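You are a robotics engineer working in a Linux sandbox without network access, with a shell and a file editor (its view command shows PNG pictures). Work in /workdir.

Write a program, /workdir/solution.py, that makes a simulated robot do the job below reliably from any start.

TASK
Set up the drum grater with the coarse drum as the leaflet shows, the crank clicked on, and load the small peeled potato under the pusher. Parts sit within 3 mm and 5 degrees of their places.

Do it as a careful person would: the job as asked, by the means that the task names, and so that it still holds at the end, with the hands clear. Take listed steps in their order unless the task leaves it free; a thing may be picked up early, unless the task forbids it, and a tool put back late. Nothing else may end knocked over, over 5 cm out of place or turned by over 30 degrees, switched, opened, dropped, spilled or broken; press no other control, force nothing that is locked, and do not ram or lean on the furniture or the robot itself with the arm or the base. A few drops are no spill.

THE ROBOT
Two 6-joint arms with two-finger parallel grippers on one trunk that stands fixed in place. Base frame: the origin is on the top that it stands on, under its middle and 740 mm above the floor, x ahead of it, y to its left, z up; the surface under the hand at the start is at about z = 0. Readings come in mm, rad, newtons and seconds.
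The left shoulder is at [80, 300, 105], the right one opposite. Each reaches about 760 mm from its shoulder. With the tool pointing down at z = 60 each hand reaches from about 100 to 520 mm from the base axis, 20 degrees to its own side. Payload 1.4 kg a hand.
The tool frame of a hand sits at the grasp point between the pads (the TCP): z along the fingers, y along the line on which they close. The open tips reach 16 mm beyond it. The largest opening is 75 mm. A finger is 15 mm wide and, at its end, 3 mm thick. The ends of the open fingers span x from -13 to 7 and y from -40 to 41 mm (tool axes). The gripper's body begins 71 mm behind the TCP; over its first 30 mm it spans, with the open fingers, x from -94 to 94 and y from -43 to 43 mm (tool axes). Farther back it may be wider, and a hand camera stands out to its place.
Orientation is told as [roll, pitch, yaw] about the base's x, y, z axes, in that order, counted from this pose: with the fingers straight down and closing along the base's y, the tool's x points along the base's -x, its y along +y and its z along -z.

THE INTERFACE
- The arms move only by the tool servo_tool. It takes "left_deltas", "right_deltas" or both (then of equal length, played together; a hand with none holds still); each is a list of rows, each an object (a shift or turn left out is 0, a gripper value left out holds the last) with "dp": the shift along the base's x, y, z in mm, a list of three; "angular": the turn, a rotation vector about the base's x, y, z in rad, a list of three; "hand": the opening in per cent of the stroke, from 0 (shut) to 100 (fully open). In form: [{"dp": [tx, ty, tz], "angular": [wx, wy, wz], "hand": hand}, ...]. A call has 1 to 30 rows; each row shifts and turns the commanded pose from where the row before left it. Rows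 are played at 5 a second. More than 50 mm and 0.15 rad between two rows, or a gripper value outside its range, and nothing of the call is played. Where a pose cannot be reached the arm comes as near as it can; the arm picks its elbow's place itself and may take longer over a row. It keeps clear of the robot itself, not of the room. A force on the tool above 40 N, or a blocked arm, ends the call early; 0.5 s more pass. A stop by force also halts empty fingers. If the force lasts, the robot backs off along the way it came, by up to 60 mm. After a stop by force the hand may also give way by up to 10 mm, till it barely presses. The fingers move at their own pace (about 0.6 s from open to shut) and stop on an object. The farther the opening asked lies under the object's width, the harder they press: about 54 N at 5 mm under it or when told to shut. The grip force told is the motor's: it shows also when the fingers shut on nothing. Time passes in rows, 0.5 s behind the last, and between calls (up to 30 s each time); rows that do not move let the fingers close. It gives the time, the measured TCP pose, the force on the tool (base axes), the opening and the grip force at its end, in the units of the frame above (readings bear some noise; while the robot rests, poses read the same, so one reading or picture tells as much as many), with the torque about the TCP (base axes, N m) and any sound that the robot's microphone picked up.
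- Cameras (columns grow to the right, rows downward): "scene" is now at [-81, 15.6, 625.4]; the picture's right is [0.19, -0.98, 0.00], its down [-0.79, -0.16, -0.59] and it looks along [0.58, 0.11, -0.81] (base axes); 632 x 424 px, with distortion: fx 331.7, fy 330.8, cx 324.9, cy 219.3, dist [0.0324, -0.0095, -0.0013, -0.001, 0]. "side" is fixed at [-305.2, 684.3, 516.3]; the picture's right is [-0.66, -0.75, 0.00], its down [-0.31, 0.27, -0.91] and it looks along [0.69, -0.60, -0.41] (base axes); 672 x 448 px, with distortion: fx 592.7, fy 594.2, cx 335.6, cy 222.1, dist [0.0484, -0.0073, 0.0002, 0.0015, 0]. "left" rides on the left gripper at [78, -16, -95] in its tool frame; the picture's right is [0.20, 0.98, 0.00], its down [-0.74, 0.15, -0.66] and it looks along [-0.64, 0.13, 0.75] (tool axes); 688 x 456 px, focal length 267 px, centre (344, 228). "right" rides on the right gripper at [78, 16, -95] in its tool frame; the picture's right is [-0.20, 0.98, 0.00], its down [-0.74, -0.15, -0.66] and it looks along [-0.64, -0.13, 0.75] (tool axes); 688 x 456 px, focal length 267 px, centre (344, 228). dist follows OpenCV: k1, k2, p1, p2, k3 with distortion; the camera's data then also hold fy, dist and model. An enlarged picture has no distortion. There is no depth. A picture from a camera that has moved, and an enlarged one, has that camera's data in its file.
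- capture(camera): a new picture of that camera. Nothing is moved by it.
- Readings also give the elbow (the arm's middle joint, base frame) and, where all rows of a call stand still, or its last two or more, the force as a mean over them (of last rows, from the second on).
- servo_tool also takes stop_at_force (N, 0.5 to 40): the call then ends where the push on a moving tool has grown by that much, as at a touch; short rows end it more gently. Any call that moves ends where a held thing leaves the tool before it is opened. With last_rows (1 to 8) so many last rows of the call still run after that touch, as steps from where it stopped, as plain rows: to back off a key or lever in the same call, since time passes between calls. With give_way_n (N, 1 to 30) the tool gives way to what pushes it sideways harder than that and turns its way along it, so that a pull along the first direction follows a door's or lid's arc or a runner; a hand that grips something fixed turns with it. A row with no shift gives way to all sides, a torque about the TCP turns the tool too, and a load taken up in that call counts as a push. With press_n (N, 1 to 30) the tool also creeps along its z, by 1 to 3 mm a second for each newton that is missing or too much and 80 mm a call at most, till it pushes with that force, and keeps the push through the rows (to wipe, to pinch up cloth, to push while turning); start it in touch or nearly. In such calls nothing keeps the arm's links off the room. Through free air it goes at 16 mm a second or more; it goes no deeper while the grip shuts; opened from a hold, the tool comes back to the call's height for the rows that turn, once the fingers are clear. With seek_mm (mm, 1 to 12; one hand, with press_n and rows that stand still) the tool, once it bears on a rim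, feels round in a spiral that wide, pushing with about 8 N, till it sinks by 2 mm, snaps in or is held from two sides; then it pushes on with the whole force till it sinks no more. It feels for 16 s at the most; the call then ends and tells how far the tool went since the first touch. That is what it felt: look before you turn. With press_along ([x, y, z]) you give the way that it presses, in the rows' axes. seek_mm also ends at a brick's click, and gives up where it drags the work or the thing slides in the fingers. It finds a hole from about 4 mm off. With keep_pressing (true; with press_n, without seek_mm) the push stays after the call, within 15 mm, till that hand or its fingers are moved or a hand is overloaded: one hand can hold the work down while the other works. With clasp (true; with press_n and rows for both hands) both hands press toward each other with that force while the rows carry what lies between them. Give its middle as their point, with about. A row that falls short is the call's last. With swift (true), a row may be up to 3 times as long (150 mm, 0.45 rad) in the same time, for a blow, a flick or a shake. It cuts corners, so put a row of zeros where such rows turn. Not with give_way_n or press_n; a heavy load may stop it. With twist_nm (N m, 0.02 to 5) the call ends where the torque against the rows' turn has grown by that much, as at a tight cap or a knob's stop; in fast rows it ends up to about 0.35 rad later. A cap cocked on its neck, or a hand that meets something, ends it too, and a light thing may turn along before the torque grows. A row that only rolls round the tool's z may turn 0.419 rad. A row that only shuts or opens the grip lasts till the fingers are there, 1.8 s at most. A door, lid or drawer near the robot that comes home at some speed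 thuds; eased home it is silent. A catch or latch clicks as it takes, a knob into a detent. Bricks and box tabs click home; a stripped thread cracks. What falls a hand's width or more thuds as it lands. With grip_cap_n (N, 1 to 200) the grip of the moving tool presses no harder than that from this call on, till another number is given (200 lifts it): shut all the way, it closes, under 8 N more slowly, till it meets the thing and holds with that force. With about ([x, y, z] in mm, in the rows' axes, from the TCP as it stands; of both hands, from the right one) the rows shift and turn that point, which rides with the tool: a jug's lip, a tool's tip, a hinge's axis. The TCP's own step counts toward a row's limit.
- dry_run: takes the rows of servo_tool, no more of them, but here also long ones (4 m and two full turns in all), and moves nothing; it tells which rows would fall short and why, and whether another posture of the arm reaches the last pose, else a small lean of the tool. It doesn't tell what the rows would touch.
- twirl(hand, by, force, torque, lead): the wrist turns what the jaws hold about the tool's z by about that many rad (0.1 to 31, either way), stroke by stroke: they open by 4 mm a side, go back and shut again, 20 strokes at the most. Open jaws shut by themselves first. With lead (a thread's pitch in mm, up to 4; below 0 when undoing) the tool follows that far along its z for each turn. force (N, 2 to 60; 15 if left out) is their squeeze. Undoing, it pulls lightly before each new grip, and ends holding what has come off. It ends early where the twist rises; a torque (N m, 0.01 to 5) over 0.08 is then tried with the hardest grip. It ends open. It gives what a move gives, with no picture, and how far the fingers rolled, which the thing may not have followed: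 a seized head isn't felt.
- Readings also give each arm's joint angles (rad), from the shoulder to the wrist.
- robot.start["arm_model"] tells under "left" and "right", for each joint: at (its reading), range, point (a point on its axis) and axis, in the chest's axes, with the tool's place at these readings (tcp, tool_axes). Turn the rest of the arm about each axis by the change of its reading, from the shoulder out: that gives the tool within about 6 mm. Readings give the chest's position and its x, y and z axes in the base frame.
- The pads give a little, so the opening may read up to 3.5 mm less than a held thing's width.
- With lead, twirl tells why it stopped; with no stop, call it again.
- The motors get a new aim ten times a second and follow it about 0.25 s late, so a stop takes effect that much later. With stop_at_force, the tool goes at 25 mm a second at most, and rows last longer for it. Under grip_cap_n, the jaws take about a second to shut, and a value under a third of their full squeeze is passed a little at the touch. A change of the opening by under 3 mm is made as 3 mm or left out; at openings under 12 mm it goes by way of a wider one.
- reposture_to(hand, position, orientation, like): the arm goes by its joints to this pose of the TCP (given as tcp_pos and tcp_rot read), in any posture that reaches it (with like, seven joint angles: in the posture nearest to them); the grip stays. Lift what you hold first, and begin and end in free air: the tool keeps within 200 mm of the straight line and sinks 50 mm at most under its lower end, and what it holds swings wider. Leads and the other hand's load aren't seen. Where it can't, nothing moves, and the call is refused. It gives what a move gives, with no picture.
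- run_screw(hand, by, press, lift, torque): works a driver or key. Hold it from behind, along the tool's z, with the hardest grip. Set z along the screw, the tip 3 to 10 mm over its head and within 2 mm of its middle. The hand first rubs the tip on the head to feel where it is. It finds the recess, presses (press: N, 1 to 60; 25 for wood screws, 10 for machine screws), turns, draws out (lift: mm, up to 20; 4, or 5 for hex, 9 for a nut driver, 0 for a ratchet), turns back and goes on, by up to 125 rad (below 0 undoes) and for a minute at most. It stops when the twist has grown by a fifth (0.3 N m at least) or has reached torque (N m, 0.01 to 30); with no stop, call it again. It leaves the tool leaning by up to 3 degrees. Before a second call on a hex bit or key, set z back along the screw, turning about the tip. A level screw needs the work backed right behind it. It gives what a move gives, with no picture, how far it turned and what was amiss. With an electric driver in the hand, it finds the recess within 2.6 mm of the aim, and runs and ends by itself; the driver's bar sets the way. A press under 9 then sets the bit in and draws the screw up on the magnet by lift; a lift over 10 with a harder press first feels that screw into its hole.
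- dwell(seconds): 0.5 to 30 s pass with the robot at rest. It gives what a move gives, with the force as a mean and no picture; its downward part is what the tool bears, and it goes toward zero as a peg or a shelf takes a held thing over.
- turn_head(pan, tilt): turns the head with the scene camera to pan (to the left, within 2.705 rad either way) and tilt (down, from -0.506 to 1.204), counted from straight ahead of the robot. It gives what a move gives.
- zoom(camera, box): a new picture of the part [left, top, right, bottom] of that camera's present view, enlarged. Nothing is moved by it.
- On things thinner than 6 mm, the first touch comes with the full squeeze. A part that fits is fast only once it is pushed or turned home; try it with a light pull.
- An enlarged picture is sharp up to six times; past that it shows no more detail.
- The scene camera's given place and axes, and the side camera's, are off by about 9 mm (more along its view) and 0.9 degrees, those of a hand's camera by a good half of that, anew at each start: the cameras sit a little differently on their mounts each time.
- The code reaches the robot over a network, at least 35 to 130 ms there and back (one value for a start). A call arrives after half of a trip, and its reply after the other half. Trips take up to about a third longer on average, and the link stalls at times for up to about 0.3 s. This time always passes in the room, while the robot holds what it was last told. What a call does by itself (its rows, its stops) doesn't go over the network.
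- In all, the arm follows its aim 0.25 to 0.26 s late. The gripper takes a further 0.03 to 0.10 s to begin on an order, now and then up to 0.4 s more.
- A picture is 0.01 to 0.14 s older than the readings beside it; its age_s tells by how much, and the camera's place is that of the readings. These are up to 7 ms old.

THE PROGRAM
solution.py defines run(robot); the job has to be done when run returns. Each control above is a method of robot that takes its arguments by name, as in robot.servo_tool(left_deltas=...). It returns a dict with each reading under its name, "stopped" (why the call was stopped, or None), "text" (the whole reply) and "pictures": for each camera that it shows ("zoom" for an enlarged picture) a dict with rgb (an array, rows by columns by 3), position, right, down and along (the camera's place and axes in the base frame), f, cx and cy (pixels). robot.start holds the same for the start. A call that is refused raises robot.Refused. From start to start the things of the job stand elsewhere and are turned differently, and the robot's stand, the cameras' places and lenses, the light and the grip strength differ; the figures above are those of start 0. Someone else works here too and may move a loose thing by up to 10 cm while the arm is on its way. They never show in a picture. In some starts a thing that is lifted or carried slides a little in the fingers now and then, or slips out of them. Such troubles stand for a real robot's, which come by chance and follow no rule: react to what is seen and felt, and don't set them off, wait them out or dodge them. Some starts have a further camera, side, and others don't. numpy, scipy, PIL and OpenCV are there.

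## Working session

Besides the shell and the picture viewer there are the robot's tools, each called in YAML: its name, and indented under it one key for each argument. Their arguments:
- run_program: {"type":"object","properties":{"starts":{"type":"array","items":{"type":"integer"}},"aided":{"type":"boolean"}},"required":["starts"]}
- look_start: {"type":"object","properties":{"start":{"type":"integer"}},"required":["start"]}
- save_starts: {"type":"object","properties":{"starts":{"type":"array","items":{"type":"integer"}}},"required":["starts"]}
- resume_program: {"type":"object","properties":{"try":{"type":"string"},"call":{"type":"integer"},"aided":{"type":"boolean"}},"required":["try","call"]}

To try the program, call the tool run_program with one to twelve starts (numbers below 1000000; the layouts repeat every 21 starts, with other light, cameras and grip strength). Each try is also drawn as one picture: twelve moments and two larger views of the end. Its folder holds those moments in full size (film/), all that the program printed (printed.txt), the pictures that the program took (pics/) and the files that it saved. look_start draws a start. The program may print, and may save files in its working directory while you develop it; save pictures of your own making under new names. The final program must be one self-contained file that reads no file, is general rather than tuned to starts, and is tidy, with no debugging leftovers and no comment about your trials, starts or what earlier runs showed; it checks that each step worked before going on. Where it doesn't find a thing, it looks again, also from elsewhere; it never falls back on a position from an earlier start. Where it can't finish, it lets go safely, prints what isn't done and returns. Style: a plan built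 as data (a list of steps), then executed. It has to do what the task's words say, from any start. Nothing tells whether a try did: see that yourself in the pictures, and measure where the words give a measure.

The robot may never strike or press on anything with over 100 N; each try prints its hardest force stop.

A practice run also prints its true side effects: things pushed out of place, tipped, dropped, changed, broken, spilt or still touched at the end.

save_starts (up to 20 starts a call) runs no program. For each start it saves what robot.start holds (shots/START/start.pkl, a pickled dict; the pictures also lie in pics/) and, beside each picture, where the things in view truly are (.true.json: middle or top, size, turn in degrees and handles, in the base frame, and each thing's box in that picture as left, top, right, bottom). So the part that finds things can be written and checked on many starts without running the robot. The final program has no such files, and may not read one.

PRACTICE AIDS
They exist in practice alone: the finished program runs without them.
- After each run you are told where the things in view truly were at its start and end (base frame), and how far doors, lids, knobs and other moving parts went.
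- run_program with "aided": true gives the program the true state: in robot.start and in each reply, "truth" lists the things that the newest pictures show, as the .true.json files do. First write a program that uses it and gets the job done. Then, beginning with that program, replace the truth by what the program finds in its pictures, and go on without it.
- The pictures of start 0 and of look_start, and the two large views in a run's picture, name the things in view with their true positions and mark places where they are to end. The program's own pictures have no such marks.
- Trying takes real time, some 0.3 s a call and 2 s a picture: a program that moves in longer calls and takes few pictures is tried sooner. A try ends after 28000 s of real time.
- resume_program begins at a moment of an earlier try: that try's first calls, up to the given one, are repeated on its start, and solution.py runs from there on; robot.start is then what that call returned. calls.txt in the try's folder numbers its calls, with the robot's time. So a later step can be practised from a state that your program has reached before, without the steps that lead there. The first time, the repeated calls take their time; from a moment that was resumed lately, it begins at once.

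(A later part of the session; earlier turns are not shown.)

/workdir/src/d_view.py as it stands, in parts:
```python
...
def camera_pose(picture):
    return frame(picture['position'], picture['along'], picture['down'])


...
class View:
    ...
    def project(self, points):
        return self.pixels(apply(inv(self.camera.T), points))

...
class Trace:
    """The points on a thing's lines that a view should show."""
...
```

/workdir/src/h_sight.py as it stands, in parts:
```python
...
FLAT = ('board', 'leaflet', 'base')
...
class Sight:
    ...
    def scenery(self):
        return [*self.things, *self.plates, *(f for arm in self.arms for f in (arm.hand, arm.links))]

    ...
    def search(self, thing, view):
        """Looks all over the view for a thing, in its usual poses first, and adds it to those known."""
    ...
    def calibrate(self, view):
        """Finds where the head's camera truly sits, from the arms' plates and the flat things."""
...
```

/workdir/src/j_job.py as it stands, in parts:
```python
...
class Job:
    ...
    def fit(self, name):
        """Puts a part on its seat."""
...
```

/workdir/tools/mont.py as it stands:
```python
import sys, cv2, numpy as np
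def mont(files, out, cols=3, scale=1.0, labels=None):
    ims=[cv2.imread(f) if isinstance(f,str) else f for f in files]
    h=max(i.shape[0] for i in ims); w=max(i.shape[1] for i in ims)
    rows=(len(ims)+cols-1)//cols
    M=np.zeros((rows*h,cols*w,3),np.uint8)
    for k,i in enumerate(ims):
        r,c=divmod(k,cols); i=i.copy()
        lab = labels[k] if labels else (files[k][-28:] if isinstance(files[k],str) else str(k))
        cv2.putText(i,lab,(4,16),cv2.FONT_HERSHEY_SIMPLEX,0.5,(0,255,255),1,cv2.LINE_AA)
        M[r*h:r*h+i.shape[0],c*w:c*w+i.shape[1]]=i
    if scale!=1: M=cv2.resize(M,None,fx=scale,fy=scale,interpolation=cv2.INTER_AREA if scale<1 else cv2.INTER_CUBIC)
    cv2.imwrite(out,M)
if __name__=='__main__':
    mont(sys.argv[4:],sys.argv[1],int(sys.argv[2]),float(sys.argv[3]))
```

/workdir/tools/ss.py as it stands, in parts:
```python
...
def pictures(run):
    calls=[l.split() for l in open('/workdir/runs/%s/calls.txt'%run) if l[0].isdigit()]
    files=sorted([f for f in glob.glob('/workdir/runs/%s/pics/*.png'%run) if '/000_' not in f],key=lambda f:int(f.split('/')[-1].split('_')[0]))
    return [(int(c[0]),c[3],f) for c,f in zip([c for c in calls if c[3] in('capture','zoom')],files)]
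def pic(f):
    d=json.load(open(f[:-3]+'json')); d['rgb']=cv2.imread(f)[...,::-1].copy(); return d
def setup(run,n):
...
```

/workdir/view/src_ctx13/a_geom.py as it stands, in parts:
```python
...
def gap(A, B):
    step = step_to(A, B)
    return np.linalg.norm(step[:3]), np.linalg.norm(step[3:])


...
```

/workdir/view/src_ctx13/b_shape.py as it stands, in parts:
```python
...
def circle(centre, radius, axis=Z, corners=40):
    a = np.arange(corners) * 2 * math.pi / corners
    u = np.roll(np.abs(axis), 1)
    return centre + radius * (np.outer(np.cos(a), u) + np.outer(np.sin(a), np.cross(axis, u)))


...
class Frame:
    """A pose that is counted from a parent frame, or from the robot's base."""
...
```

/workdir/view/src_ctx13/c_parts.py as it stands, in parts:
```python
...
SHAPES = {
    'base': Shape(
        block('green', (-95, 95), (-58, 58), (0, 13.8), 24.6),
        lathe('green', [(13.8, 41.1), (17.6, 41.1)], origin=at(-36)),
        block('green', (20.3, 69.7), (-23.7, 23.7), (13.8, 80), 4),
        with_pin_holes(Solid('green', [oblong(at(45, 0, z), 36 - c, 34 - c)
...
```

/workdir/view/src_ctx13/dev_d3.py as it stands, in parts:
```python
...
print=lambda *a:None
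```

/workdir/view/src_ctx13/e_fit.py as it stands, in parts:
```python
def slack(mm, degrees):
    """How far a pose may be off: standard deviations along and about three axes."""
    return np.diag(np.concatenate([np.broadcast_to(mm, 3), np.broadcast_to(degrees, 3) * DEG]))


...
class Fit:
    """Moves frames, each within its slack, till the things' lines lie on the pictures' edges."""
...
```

```bash
cd /workdir/tools; for s in 1021 1022 1023 1024 1025; do echo "== $s"; grep -E "DROPPED|TRUTH|TROUBLE|CRASH" ../runs/041_start$s/log.txt | grep -v "TROUBLE dropped" | sed -E 's/ [0-9]+r\]/]/; s/^ +//' | cut -c1-130 | head -62; done
```

```text
== 1021
[111 148s] DROPPED bowl [491. 269. 398.]
[126 159s] TRUTH bowl [397.0, 531.0, 26.0] 3 seen [397. 533.  24.] up [-0.02  0.01  1.  ] 0.78
[280 374s] DROPPED housing [381. -99. 259.]
[350 510s] TRUTH housing [442.0, -39.0, 32.0] 87 seen [443. -39.  32.] up [ 0.   -1.    0.06] 0.7
[379 551s] DROPPED housing [333.  38. 311.]
[448 676s] TRUTH housing [459.0, 131.0, 35.0] 82 seen [460. 132.  34.] up [-0.04 -0.99  0.13] 0.62
[653 983s] DROPPED pin [248.  -6.  92.]
[725 1099s] TRUTH pin [239.0, 32.0, 7.0] 96 seen [240.  33.   3.] up [-0.17 -0.14  0.97] 0.7
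[973 1464s] TROUBLE the drum is not to be seen
[1036 1553s] TROUBLE the drum is not to be seen
[1100 1652s] TROUBLE the drum is not to be seen
[1160 1743s] TROUBLE the drum is not to be seen
[1225 1838s] TROUBLE the drum is not to be seen
[1287 1938s] TROUBLE the drum is not to be seen
[1351 2046s] TROUBLE the drum is not to be seen
[1415 2132s] TROUBLE the drum is not to be seen
[1479 2231s] TROUBLE the drum is not to be seen
== 1022
[112 147s] DROPPED bowl [464. 207. 171.]
[127 158s] TRUTH bowl [480.0, 247.0, 33.0] 15 seen [481. 247.  32.] up [-0.26 -0.    0.97] 0.62
[216 261s] DROPPED housing [435. -69. 251.]
[231 276s] TRUTH housing [499.0, -105.0, 85.0] 20 seen [ 500. -106.   84.] up [ 0.33 -0.13  0.94] 0.52
[258 319s] DROPPED housing [441. -48. 243.]
[273 334s] TRUTH housing [416.0, -12.0, 58.0] 62 seen [ 491. -106.   90.] up [-0.14 -0.    0.99] 0.38
[279 362s] TROUBLE the housing is not where it was
[295 380s] TRUTH housing [416.0, -12.0, 58.0] 62 seen [494. -99.  89.] up [-0.05 -0.02  1.  ] 0.4
[310 428s] TROUBLE the housing is not where it was
[325 442s] TRUTH housing [416.0, -12.0, 58.0] 62 seen [494. -97.  88.] up [0.04 0.   1.  ] 0.43
[330 468s] TROUBLE the housing is not where it was
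[364 533s] TRUTH housing [416.0, -12.0, 58.0] 62 seen [ 490. -107.   91.] up [-0.15  0.    0.99] 0.39
[379 557s] TROUBLE the housing is not where it was
[395 575s] TRUTH housing [416.0, -12.0, 58.0] 62 seen [ 493. -101.   89.] up [-0.07 -0.01  1.  ] 0.38
[400 616s] TROUBLE the housing lies otherwise than it seemed
[417 632s] TRUTH housing [416.0, -12.0, 58.0] 62 seen [ 493. -103.   89.] up [-0.1  -0.01  1.  ] 0.39
[430 669s] TROUBLE the housing is not where it was
[446 687s] TRUTH housing [416.0, -12.0, 58.0] 62 seen [509. -98.  80.] up [0.02 0.06 1.  ] 0.42
[452 716s] TROUBLE the housing is not where it was
[468 733s] TRUTH housing [416.0, -12.0, 58.0] 62 seen [ 493. -101.   89.] up [-0.07 -0.01  1.  ] 0.38
== 1023
[95 136s] DROPPED bowl [356. 186.  80.]
[110 148s] TRUTH bowl [355.0, 197.0, 35.0] 0 seen [353. 188.  34.] up [-0.    0.01  1.  ] 0.79
[200 262s] DROPPED housing [ 371. -135.   88.]
[215 275s] TRUTH housing [380.0, -129.0, 41.0] 90 seen [ 377. -138.   42.] up [-1.   -0.01 -0.  ] 0.58
[239 320s] DROPPED housing [434.  82. 206.]
[256 340s] TRUTH housing [438.0, 60.0, 49.0] 92 seen [436.  51.  49.] up [-0.94  0.34 -0.03] 0.56
[419 575s] DROPPED pin [ 343. -324.  123.]
[434 586s] TRUTH pin [348.0, -341.0, 17.0] 96 seen [ 346. -350.   17.] up [-0.08 -0.09  0.99] 0.53
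[486 701s] TRUTH pin [132.0, 151.0, 7.0] 96 seen [131. 142.   7.] up [-0.1   0.09  0.99] 0.8
[654 936s] DROPPED drum [254.  57.  87.]
[670 951s] TRUTH drum [255.0, 65.0, 41.0] 90 seen [254.  56.  39.] up [-0.02 -0.    1.  ] 0.65
[839 1181s] DROPPED crank [ 277. -282.  154.]
[861 1212s] TRUTH crank [331.0, -326.0, 21.0] 90 seen [ 329. -335.   21.] up [-0.    1.   -0.02] 0.64
[914 1286s] DROPPED crank [ 276. -278.  150.]
[938 1318s] TRUTH crank [285.0, -263.0, 18.0] 103 seen [ 283. -272.   18.] up [-0.21 -0.98  0.06] 0.54
[992 1418s] TRUTH crank [262.0, 156.0, 22.0] 90 seen [260. 147.  22.] up [ 0.04 -1.    0.01] 0.59
[999 1452s] TROUBLE the crank is not where it was
[1016 1472s] TRUTH crank [290.0, 147.0, 22.0] 90 seen [289. 138.  22.] up [ 0.03 -1.    0.01] 0.58
[1066 1565s] TRUTH crank [294.0, 145.0, 22.0] 91 seen [293. 136.  21.] up [-0.03 -1.   -0.02] 0.61
[1099 1625s] TROUBLE no hand gets at the drum
[1102 1636s] TROUBLE a move ended early: stopped in row 26 (right hand): the held thing left the tool; the commanded pose is now t
[1135 1679s] TRUTH crank [128.0, -338.0, 11.0] 90 seen [ 126. -347.   12.] up [-0.06  1.   -0.01] 0.52
[1135 1679s] TROUBLE no hand gets at the crank
[1163 1715s] TRUTH crank [128.0, -338.0, 11.0] 90 seen [ 126. -347.   12.] up [-0.06  1.   -0.01] 0.52
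[1163 1715s] TROUBLE no hand gets at the crank
[1191 1750s] TRUTH crank [128.0, -338.0, 11.0] 90 seen [ 126. -347.   12.] up [-0.06  1.   -0.01] 0.52
[1191 1750s] TROUBLE no hand gets at the crank
[1219 1786s] TRUTH crank [128.0, -338.0, 11.0] 90 seen [ 126. -347.   12.] up [-0.06  1.   -0.01] 0.52
[1219 1786s] TROUBLE no hand gets at the crank
[1247 1824s] TRUTH crank [128.0, -338.0, 11.0] 90 seen [ 126. -347.   12.] up [-0.06  1.   -0.01] 0.52
[1247 1824s] TROUBLE no hand gets at the crank
[1275 1860s] TRUTH crank [128.0, -338.0, 11.0] 90 seen [ 126. -347.   12.] up [-0.06  1.   -0.01] 0.52
== 1024
[54 76s] DROPPED bowl [420. 202. 212.]
[69 88s] TRUTH bowl [395.0, 194.0, 35.0] 0 seen [396. 194.  34.] up [0.02 0.   1.  ] 0.73
[158 197s] DROPPED housing [ 275. -178.  216.]
[174 215s] TRUTH housing [382.0, -217.0, 34.0] 83 seen [ 372. -213.   47.] up [ 0.02 -0.99  0.12] 0.71
[201 269s] DROPPED housing [ 359. -124.  281.]
[216 281s] TRUTH housing [341.0, -277.0, 51.0] 90 seen [ 341. -278.   52.] up [-1.    0.01  0.02] 0.64
[381 498s] DROPPED pin [ 303. -361.  210.]
[396 508s] TRUTH pin [394.0, -345.0, 17.0] 96 seen [ 395. -347.   17.] up [-0.09 -0.01  1.  ] 0.49
[456 625s] TRUTH pin [110.0, 117.0, 7.0] 96 seen [109. 117.   7.] up [-0.1  -0.07  0.99] 0.8
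[660 883s] DROPPED drum [273. -56. 148.]
[676 899s] TRUTH drum [313.0, -17.0, 34.0] 97 seen [313. -17.  33.] up [-0.12 -0.08  0.99] 0.6
[842 1109s] DROPPED crank [ 252. -437.   62.]
[857 1117s] TRUTH crank [254.0, -438.0, 21.0] 90 seen [ 254. -439.   21.] up [-0.01  1.   -0.02] 0.55
[906 1192s] DROPPED crank [ 282. -368.  129.]
[929 1223s] TRUTH crank [283.0, -395.0, 21.0] 90 seen [ 283. -395.   21.] up [-0.01  1.   -0.02] 0.6
[1119 1443s] DROPPED potato [281. 155. 180.]
[1135 1464s] TRUTH potato [252.0, 170.0, 31.0] 0 seen [256. 171.  32.] up [-0.02 -0.01  1.  ] 0.51
[1295 1643s] DROPPED pusher [ 447. -420.   84.]
[1310 1654s] TRUTH pusher [409.0, -417.0, 47.0] 0 seen [ 409. -418.   47.] up [0. 0. 1.] 0.63
[1343 1693s] DROPPED pusher [ 443. -348.  181.]
[1358 1704s] TRUTH pusher [419.0, -459.0, 35.0] 90 seen [ 419. -461.   35.] up [ 1.   -0.   -0.01] 0.72
[1381 1739s] TROUBLE a move ended early: stopped in row 8 (right hand): the held thing left the tool; the commanded pose is now th
[1396 1749s] TRUTH pusher [429.0, -395.0, 35.0] 90 seen [ 429. -397.   34.] up [ 1.    0.   -0.01] 0.74
== 1025
[96 126s] DROPPED bowl [485. 340. 259.]
[111 139s] TRUTH bowl [474.0, 348.0, 35.0] 10 seen [475. 349.  33.] up [-0.18  0.01  0.98] 0.61
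[200 246s] DROPPED housing [278. -22. 215.]
[216 262s] TRUTH housing [453.0, -4.0, 41.0] 90 seen [452.  -5.  41.] up [ 1. -0. -0.] 0.75
[241 307s] DROPPED housing [409.  26. 213.]
[257 322s] TRUTH housing [486.0, 41.0, 41.0] 90 seen [484.  41.  42.] up [-1.   -0.02 -0.01] 0.65
[423 559s] DROPPED pin [196. -65. 250.]
[440 579s] TRUTH pin [240.0, -104.0, 7.0] 96 seen [ 240. -105.    7.] up [-0.09 -0.07  0.99] 0.81
[494 706s] TRUTH pin [135.0, -106.0, 7.0] 96 seen [ 134. -108.    8.] up [-0.07 -0.    1.  ] 0.67
[637 911s] DROPPED drum [302. 217.  87.]
[652 926s] TRUTH drum [303.0, 219.0, 41.0] 90 seen [304. 220.  39.] up [-0.    0.01  1.  ] 0.69
[869 1208s] DROPPED crank [ 295. -124.  137.]
[892 1239s] TRUTH crank [312.0, -202.0, 26.0] 90 seen [ 312. -202.   26.] up [-0.05  0.99  0.16] 0.7
[945 1313s] DROPPED crank [ 295. -122.  136.]
[967 1347s] TRUTH crank [315.0, -77.0, 18.0] 90 seen [315. -77.  18.] up [-0.    0.97  0.26] 0.61
[1163 1600s] DROPPED potato [365. 167. 305.]
[1178 1617s] TRUTH potato [187.0, 151.0, 20.0] 142 seen [186. 152.  22.] up [0.   0.02 1.  ] 0.76
[1256 1723s] TROUBLE the pusher is not where it was
[1297 1772s] DROPPED pusher [ 420. -104.  359.]
[1339 1839s] TRUTH pusher [426.0, -21.0, 26.0] 85 seen [426. -20.  23.] up [0.04 1.   0.08] 0.52
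[1344 1857s] TROUBLE the left hand cannot reach there
[1360 1871s] TRUTH pusher [426.0, -21.0, 26.0] 85 seen [424. -21.  26.] up [ 0.01 -1.    0.08] 0.52
[1389 1915s] DROPPED pusher [425. -21.  72.]
[1432 1977s] TRUTH pusher [426.0, -21.0, 26.0] 85 seen [427. -21.  26.] up [-0.05  1.    0.09] 0.67
```

```bash
cd /workdir/tools; export OMP_NUM_THREADS=1; grep -nE "survey|seek|boa[0-9]+ boa|TROUBLE|DROPPED" ../runs/041_start1021/log.txt | grep -v "look " | head -50 | cut -c1-250
```

```text
3:  [25 13s 77r] survey 1 missing [] bas[375,30,52] fin[410,218,39] hou[402,-177,88] bow[407,347,34] dru[304,218,39] pus[448,-341,47] pot[222,328,22] cra[296,-289,21] pin[282,-166,32]
15:  . boa80 boa78 bas66 fin64 hou66 bow79 dru60 pus69 pot51 cra65 pin59
16:  [86 113s 208r] survey 7 missing [] bas[327,36,52] fin[410,218,39] hou[402,-177,88] bow[407,347,34] dru[304,218,39] pus[448,-341,47] pot[222,328,22] cra[296,-289,21] pin[282,-166,32]
31:    [111 148s 261r] DROPPED bowl [491. 269. 398.]
32:    [111 148s 261r] TROUBLE dropped
36:  . boa79 boa79 bas67 fin64 hou66 dru61 pus69 pot53 cra65 pin60
37:  [126 159s 280r] survey 13 missing [] bas[327,36,52] fin[410,218,39] hou[402,-177,88] dru[304,218,39] pus[448,-341,47] pot[210,334,22] cra[296,-289,21] pin[282,-166,32] bow[397,533,24]
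60:  . boa77 boa61 bas56 fin55 hou66 dru24 pus68 pot63 cra65 pin61 bow79
61:  [183 221s 697r] survey 22 missing ['drum'] bas[327,35,52] fin[409,215,39] hou[402,-177,88] pus[448,-341,47] pot[210,334,22] cra[296,-289,21] pin[282,-166,32] bow<0.0 1.3>
62:  . boa79 boa64 bas57 fin57 hou65 pus71 pot67 cra65 pin60 bow78
63:  [197 235s 718r] survey 23 missing ['drum'] bas[327,35,52] fin[409,215,39] hou[402,-177,88] pus[448,-341,47] pot[210,334,22] cra[296,-289,21] pin[282,-166,32] bow<0.0 1.3>
65:    . news 44.2 of 77 boa85 boa35 bas52 hou69 fin48 bow39 cra70 pin64
66:    [208 259s 745r] seek 24 left missing ['drum']
68:    . news 39.8 of 80 boa84 boa74 bas60 fin74 bow66 pin36
69:    [218 282s 768r] seek 25 right missing ['drum']
72:    [228 300s 787r] seek 26 right missing ['drum']
75:    [237 315s 805r] seek 27 left missing ['drum']
94:    [280 374s 876r] DROPPED housing [381. -99. 259.]
95:    [280 374s 876r] TROUBLE dropped
99:  . boa73 boa60 bas58 fin58 pus67 pot62 cra65 pin53 bow79 alike 12:3
100:  [296 391s 919r] survey 34 missing ['drum'] bas[327,35,52] fin[409,215,39] pus[449,-341,48] pot[210,334,22] cra[296,-290,21] pin[283,-169,29] bow<0.0 1.5> hou[439,-39,36]
101:  . boa77 boa63 bas59 fin59 pus67 pot66 cra64 pin53 hou68 bow79
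102:  [310 414s 951r] survey 35 missing ['drum'] bas[327,35,52] fin[409,215,39] pus[449,-341,48] pot[210,334,22] cra[296,-290,21] pin[283,-169,29] bow<0.0 1.4> hou[437,-39,38]
104:    . news 4.6 of 78 boa50 boa75 bas63 hou77 fin30 bow64 pus62 pin23
105:    [321 436s 977r] seek 36 right missing ['drum']
107:    . news 3.6 of 76 boa85 boa62 bas49 hou62 fin72 bow38 pin57
108:    [330 459s 1004r] seek 37 left missing ['drum']
110:    . news 2.5 of 87 boa64 boa58 bas62 hou67 fin63 bow61 pus80
111:    [339 483s 1030r] seek 38 right missing ['drum']
113:    . news 1.6 of 85 boa85 boa41 bas58 hou67 fin57 bow69 pus72 cra69 pin63
114:    [348 502s 1048r] seek 39 left missing ['drum']
130:    [379 551s 1115r] DROPPED housing [333.  38. 311.]
131:    [379 551s 1115r] TROUBLE dropped
135:  . boa76 boa52 bas58 fin51 pus68 pot62 cra65 pin54 bow69 alike 14:2
136:  [395 567s 1153r] survey 44 missing ['drum'] bas[327,35,52] fin[408,226,40] pus[449,-341,47] pot[210,334,22] cra[296,-290,21] pin[283,-169,30] bow<0.0 1.0> hou[458,132,36]
137:  . boa77 boa61 bas57 fin57 pus69 pot67 cra65 pin52 hou64 bow69
138:  [410 595s 1186r] survey 45 missing ['drum'] bas[327,35,52] fin[408,226,40] pus[449,-341,47] pot[210,334,22] cra[296,-290,21] pin[283,-169,30] bow<0.0 0.9> hou[459,132,36]
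141:    [421 616s 1206r] seek 46 left missing ['drum']
143:    . news 0.9 of 67 boa53 boa71 bas65 hou74 fin64 bow68 pin22
144:    [430 631s 1224r] seek 47 right missing ['drum']
146:    . news 0.9 of 69 boa76 boa84 bas62 hou88 fin70 bow69 pus74
147:    [439 650s 1243r] seek 48 right missing ['drum']
149:    . news 0.7 of 79 boa80 boa55 bas65 hou61 fin59 bow72 pus72 cra71 pin56
150:    [447 667s 1262r] seek 49 left missing ['drum']
191:  . boa73 boa59 bas51 fin54 pus68 pot64 cra65 pin56 bow76 hou81
192:  [570 831s 1524r] survey 64 missing ['drum'] fin[407,226,40] pus[449,-341,47] pot[210,334,22] cra[297,-290,21] pin[283,-168,30] bow<0.0 0.9> hou<-0.6 0.2> bas[328,35,52]
193:  . boa74 boa62 fin54 pus69 pot67 cra65 pin55 bas52 bow75 hou80
194:  [584 848s 1552r] survey 65 missing ['drum'] fin[407,226,40] pus[449,-341,47] pot[210,334,22] cra[297,-290,21] pin[283,-168,30] bow<0.0 0.9> hou<-0.7 0.3> bas[328,35,52]
196:    . news 0.6 of 81 boa69 boa78 bas58 hou78 fin61 bow68 cra55
197:    [596 877s 1578r] seek 66 right missing ['drum']
```

```bash
cd /workdir/tools; export OMP_NUM_THREADS=1; cd ../runs; python ../tools/mont.py ../view/a.jpg 2 0.5 041_start1021/v001_survey.jpg $(ls 041_start1021/*survey* | tail -2 | head -1) $(ls 041_start1022/*survey* | sed -n 7p) 041_start1023/v001_survey.jpg; ls 041_start1022/*survey*
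```

```text
041_start1022/v001_survey.jpg
041_start1022/v007_survey.jpg
041_start1022/v012_survey.jpg
041_start1022/v022_survey.jpg
041_start1022/v028_survey.jpg
041_start1022/v034_survey.jpg
041_start1022/v036_survey.jpg
041_start1022/v039_survey.jpg
041_start1022/v041_survey.jpg
041_start1022/v042_survey.jpg
041_start1022/v045_survey.jpg
041_start1022/v047_survey.jpg
041_start1022/v050_survey.jpg
041_start1022/v052_survey.jpg
```

View /workdir/view/a.jpg

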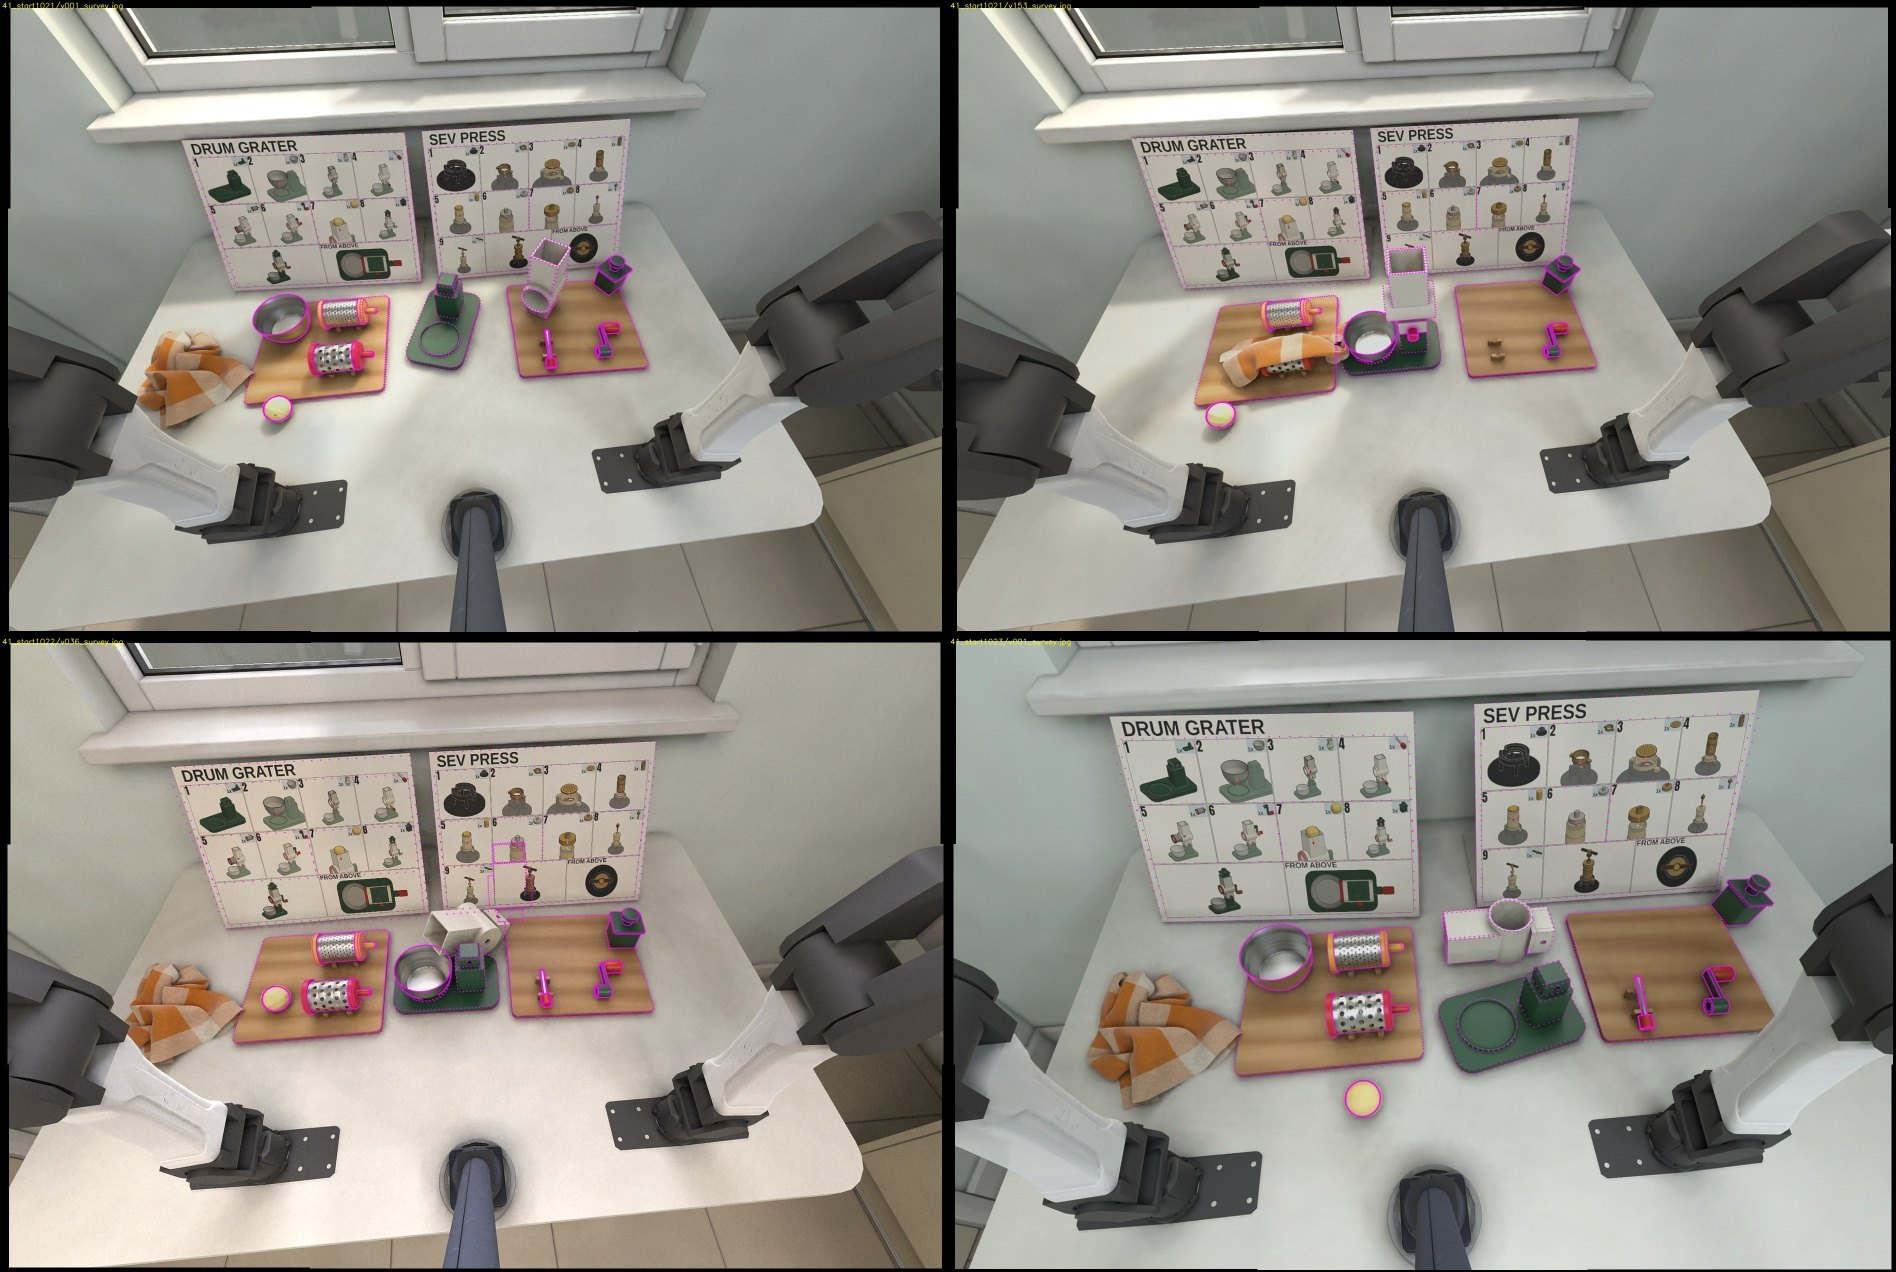

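```bash
cd /workdir/tools; export OMP_NUM_THREADS=1; grep -n "plate" ../src/c_parts.py ../src/a_geom.py ../src/f_space.py; cat > t54.py <<'EOF'
# head calibration again: supports of the plates, and the shift of the head
from ss import *
ims=[];lab=[]
for run in sys.argv[1:]:
    S,view=setup(run,1); was=S.head.T
    P=pictures(run); S.head.local=camera_pose(pic([p for p in P if p[2].endswith('scene.png')][0][2])); S.head.slack=slack(9,0.9)
    S.things=[]
    for name in FLAT:
        for _ in range(1+(name in FLAT[:2])): S.search(Frame(name,shape=SHAPES[name]),view)
    F=Fit.finish; out=[]
    def fin(self): F(self); out.append(self)
    Fit.finish=fin; S.calibrate(view); Fit.finish=F; fit=out[0]
    print(run,' '.join('%s%d'%(t.name[:3],100*s) for (_,t),s in fit.support.items()),'u',np.round(fit.u[:6],1),'vs run',np.round(gap(was,S.head.T),3),'base',np.round(S['base'].centre,1),flush=True)
    im=view.rgb[...,::-1].copy()
    for t in S.plates:
        for p in Trace(view,t,S.scenery(),300).pixels: cv2.circle(im,tuple(np.rint(p*16).astype(int).tolist()),10,(255,0,255),-1,cv2.LINE_AA,4)
    for t in S.plates:
        c=np.clip(view.project(t.centre).astype(int)-(170,110),0,view.size-(340,220)); ims.append(im[c[1]:c[1]+220,c[0]:c[0]+340]); lab.append(run)
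mont(ims,'/workdir/view/a.jpg',2,2.2,lab)
EOF
python t54.py 041_start1023 041_start1024
```

```text
../src/c_parts.py:29:def plate_shape():
../src/c_parts.py:30:    plate = block('black', (-35.7, 34), (-99.4, 99.4), (0, 0.7), 8.8)
../src/c_parts.py:32:        plate.mark(circle(at(x, y, 0.7), 3, Z, 12), Z)
../src/c_parts.py:33:    return Shape(plate, lathe('black', [(0, 42), (64, 42)], corners=12, lines=False))
../src/c_parts.py:81:    'plate': plate_shape(),
041_start1023 boa85 boa73 lea74 lea68 bas72 lef48 rig47 u [-1.2  0.6 -1.1  0.1 -0.1  0.5] vs run [0. 0.] base [ 240.8 -138.6   52. ]
041_start1024 boa69 boa57 lea77 lea62 bas60 lef72 rig77 u [-0.9  0.3  0.4  0.5  0.1 -0.6] vs run [0. 0.] base [ 268.1 -128.3   52. ]
```

View /workdir/view/a.jpg

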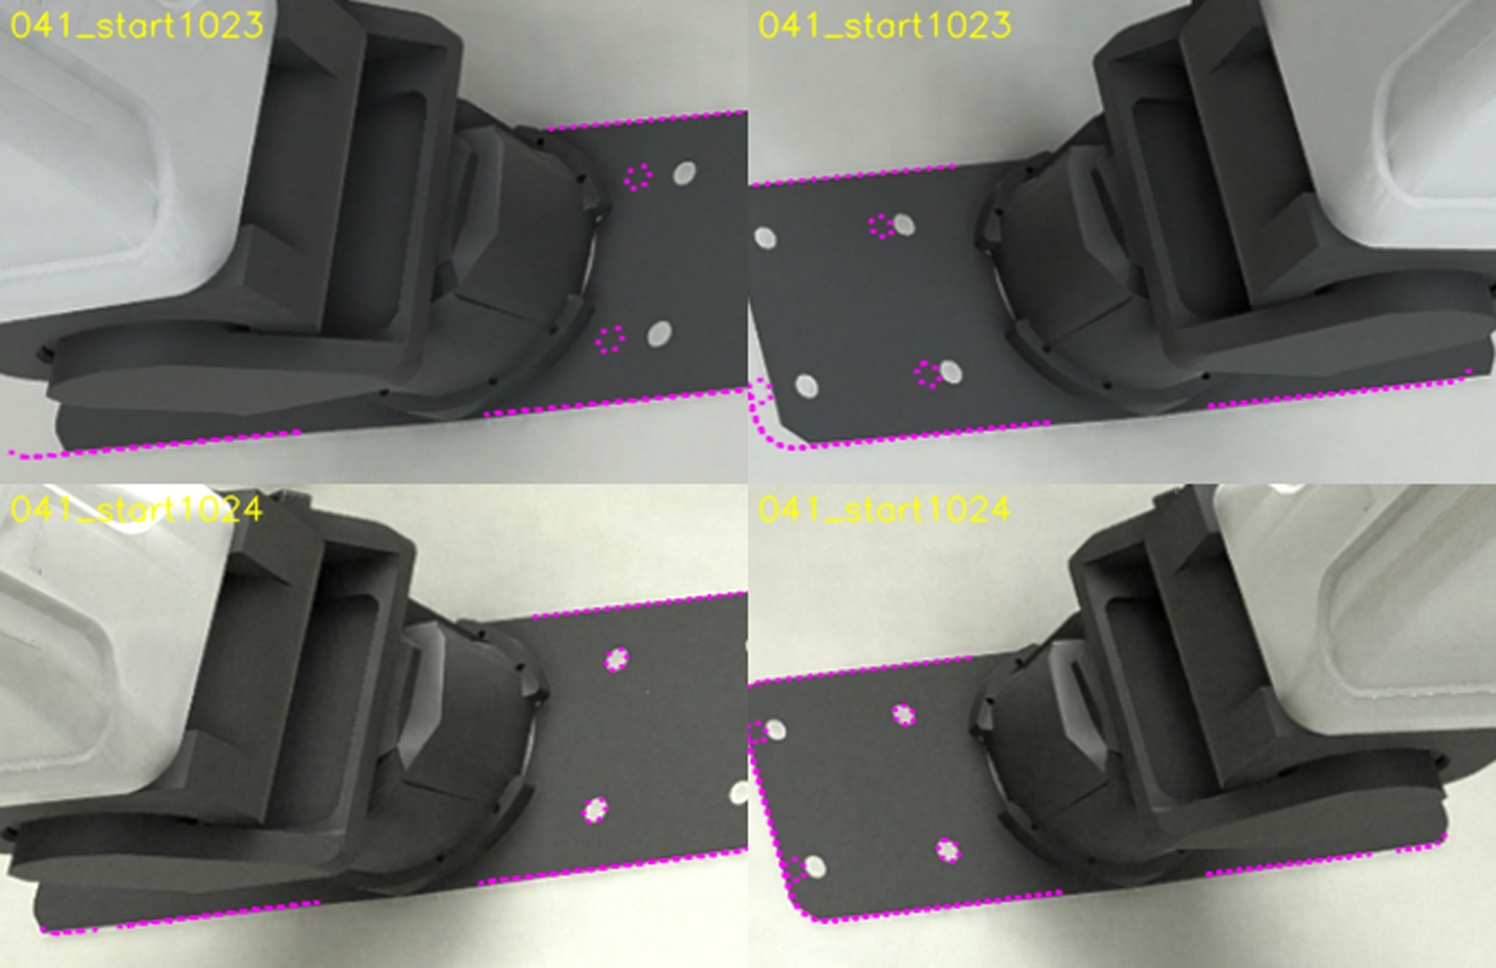

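```bash
cd /workdir; ls; wc -l src/*.py; ls tools; ls runs | tail -20
```

```text
__pycache__
pics
runs
shots
solution.py
src
start0
tools
view
   172 src/a_geom.py
   206 src/b_shape.py
   251 src/c_parts.py
   178 src/d_view.py
    66 src/dev_basic.py
    50 src/dev_d2.py
    38 src/dev_d3.py
    26 src/dev_drop.py
    16 src/dev_e1.py
    27 src/dev_e10.py
    22 src/dev_e11.py
    25 src/dev_e12.py
    13 src/dev_e13.py
    24 src/dev_e2.py
    54 src/dev_e3.py
    35 src/dev_e4.py
    37 src/dev_e5.py
    24 src/dev_e6.py
    30 src/dev_e7.py
    27 src/dev_e8.py
    35 src/dev_e9.py
   106 src/dev_log.py
    11 src/dev_r1.py
    24 src/dev_r2.py
     7 src/dev_run.py
    18 src/dev_truth.py
   204 src/e_fit.py
   104 src/f_space.py
   296 src/g_arm.py
   494 src/h_sight.py
   288 src/i_grasp.py
   624 src/j_job.py
    42 src/k_plan.py
    23 src/kin0.py
  3597 total
b.sh
ba.py
build.py
crop.py
data.py
dims.py
ed.py
final.py
fing.json
fing.py
fing_new.json
full.sh
kerr.py
l.sh
lib.py
log.sh
mont.py
par.json
par_new.json
rl.py
rl2.py
rl3.py
rl4.py
show.py
ss.py
stats.py
t1.py
t10.py
t11.py
t12.py
t13.py
t14.py
t15.py
t16.py
t17.py
t18.py
t19.py
t2.py
t20.py
t21.py
t22.py
t23.py
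t24.py
t25.py
t26.py
t27.py
t28.py
t29.py
t3.py
t30.py
t31.py
t32.py
t33.py
t34.py
t35.py
t36.py
t37.py
t38.py
t39.py
t4.py
t40.py
t41.py
t42.py
t43.py
t44.py
t45.py
t46.py
t47.py
t48.py
t49.py
t5.py
t50.py
t51.py
t52.py
t53.py
t54.py
t6.py
t7.py
t8.py
t9.py
tips.py
tri.py
v1.py
037_start64
038_start67
038_start68
038_start69
038_start70
039_start1008
039_start1009
039_start1010
039_start1012
039_start1014
040_start1016
040_start1017
040_start1018
040_start1019
040_start1020
041_start1021
041_start1022
041_start1023
041_start1024
041_start1025
```

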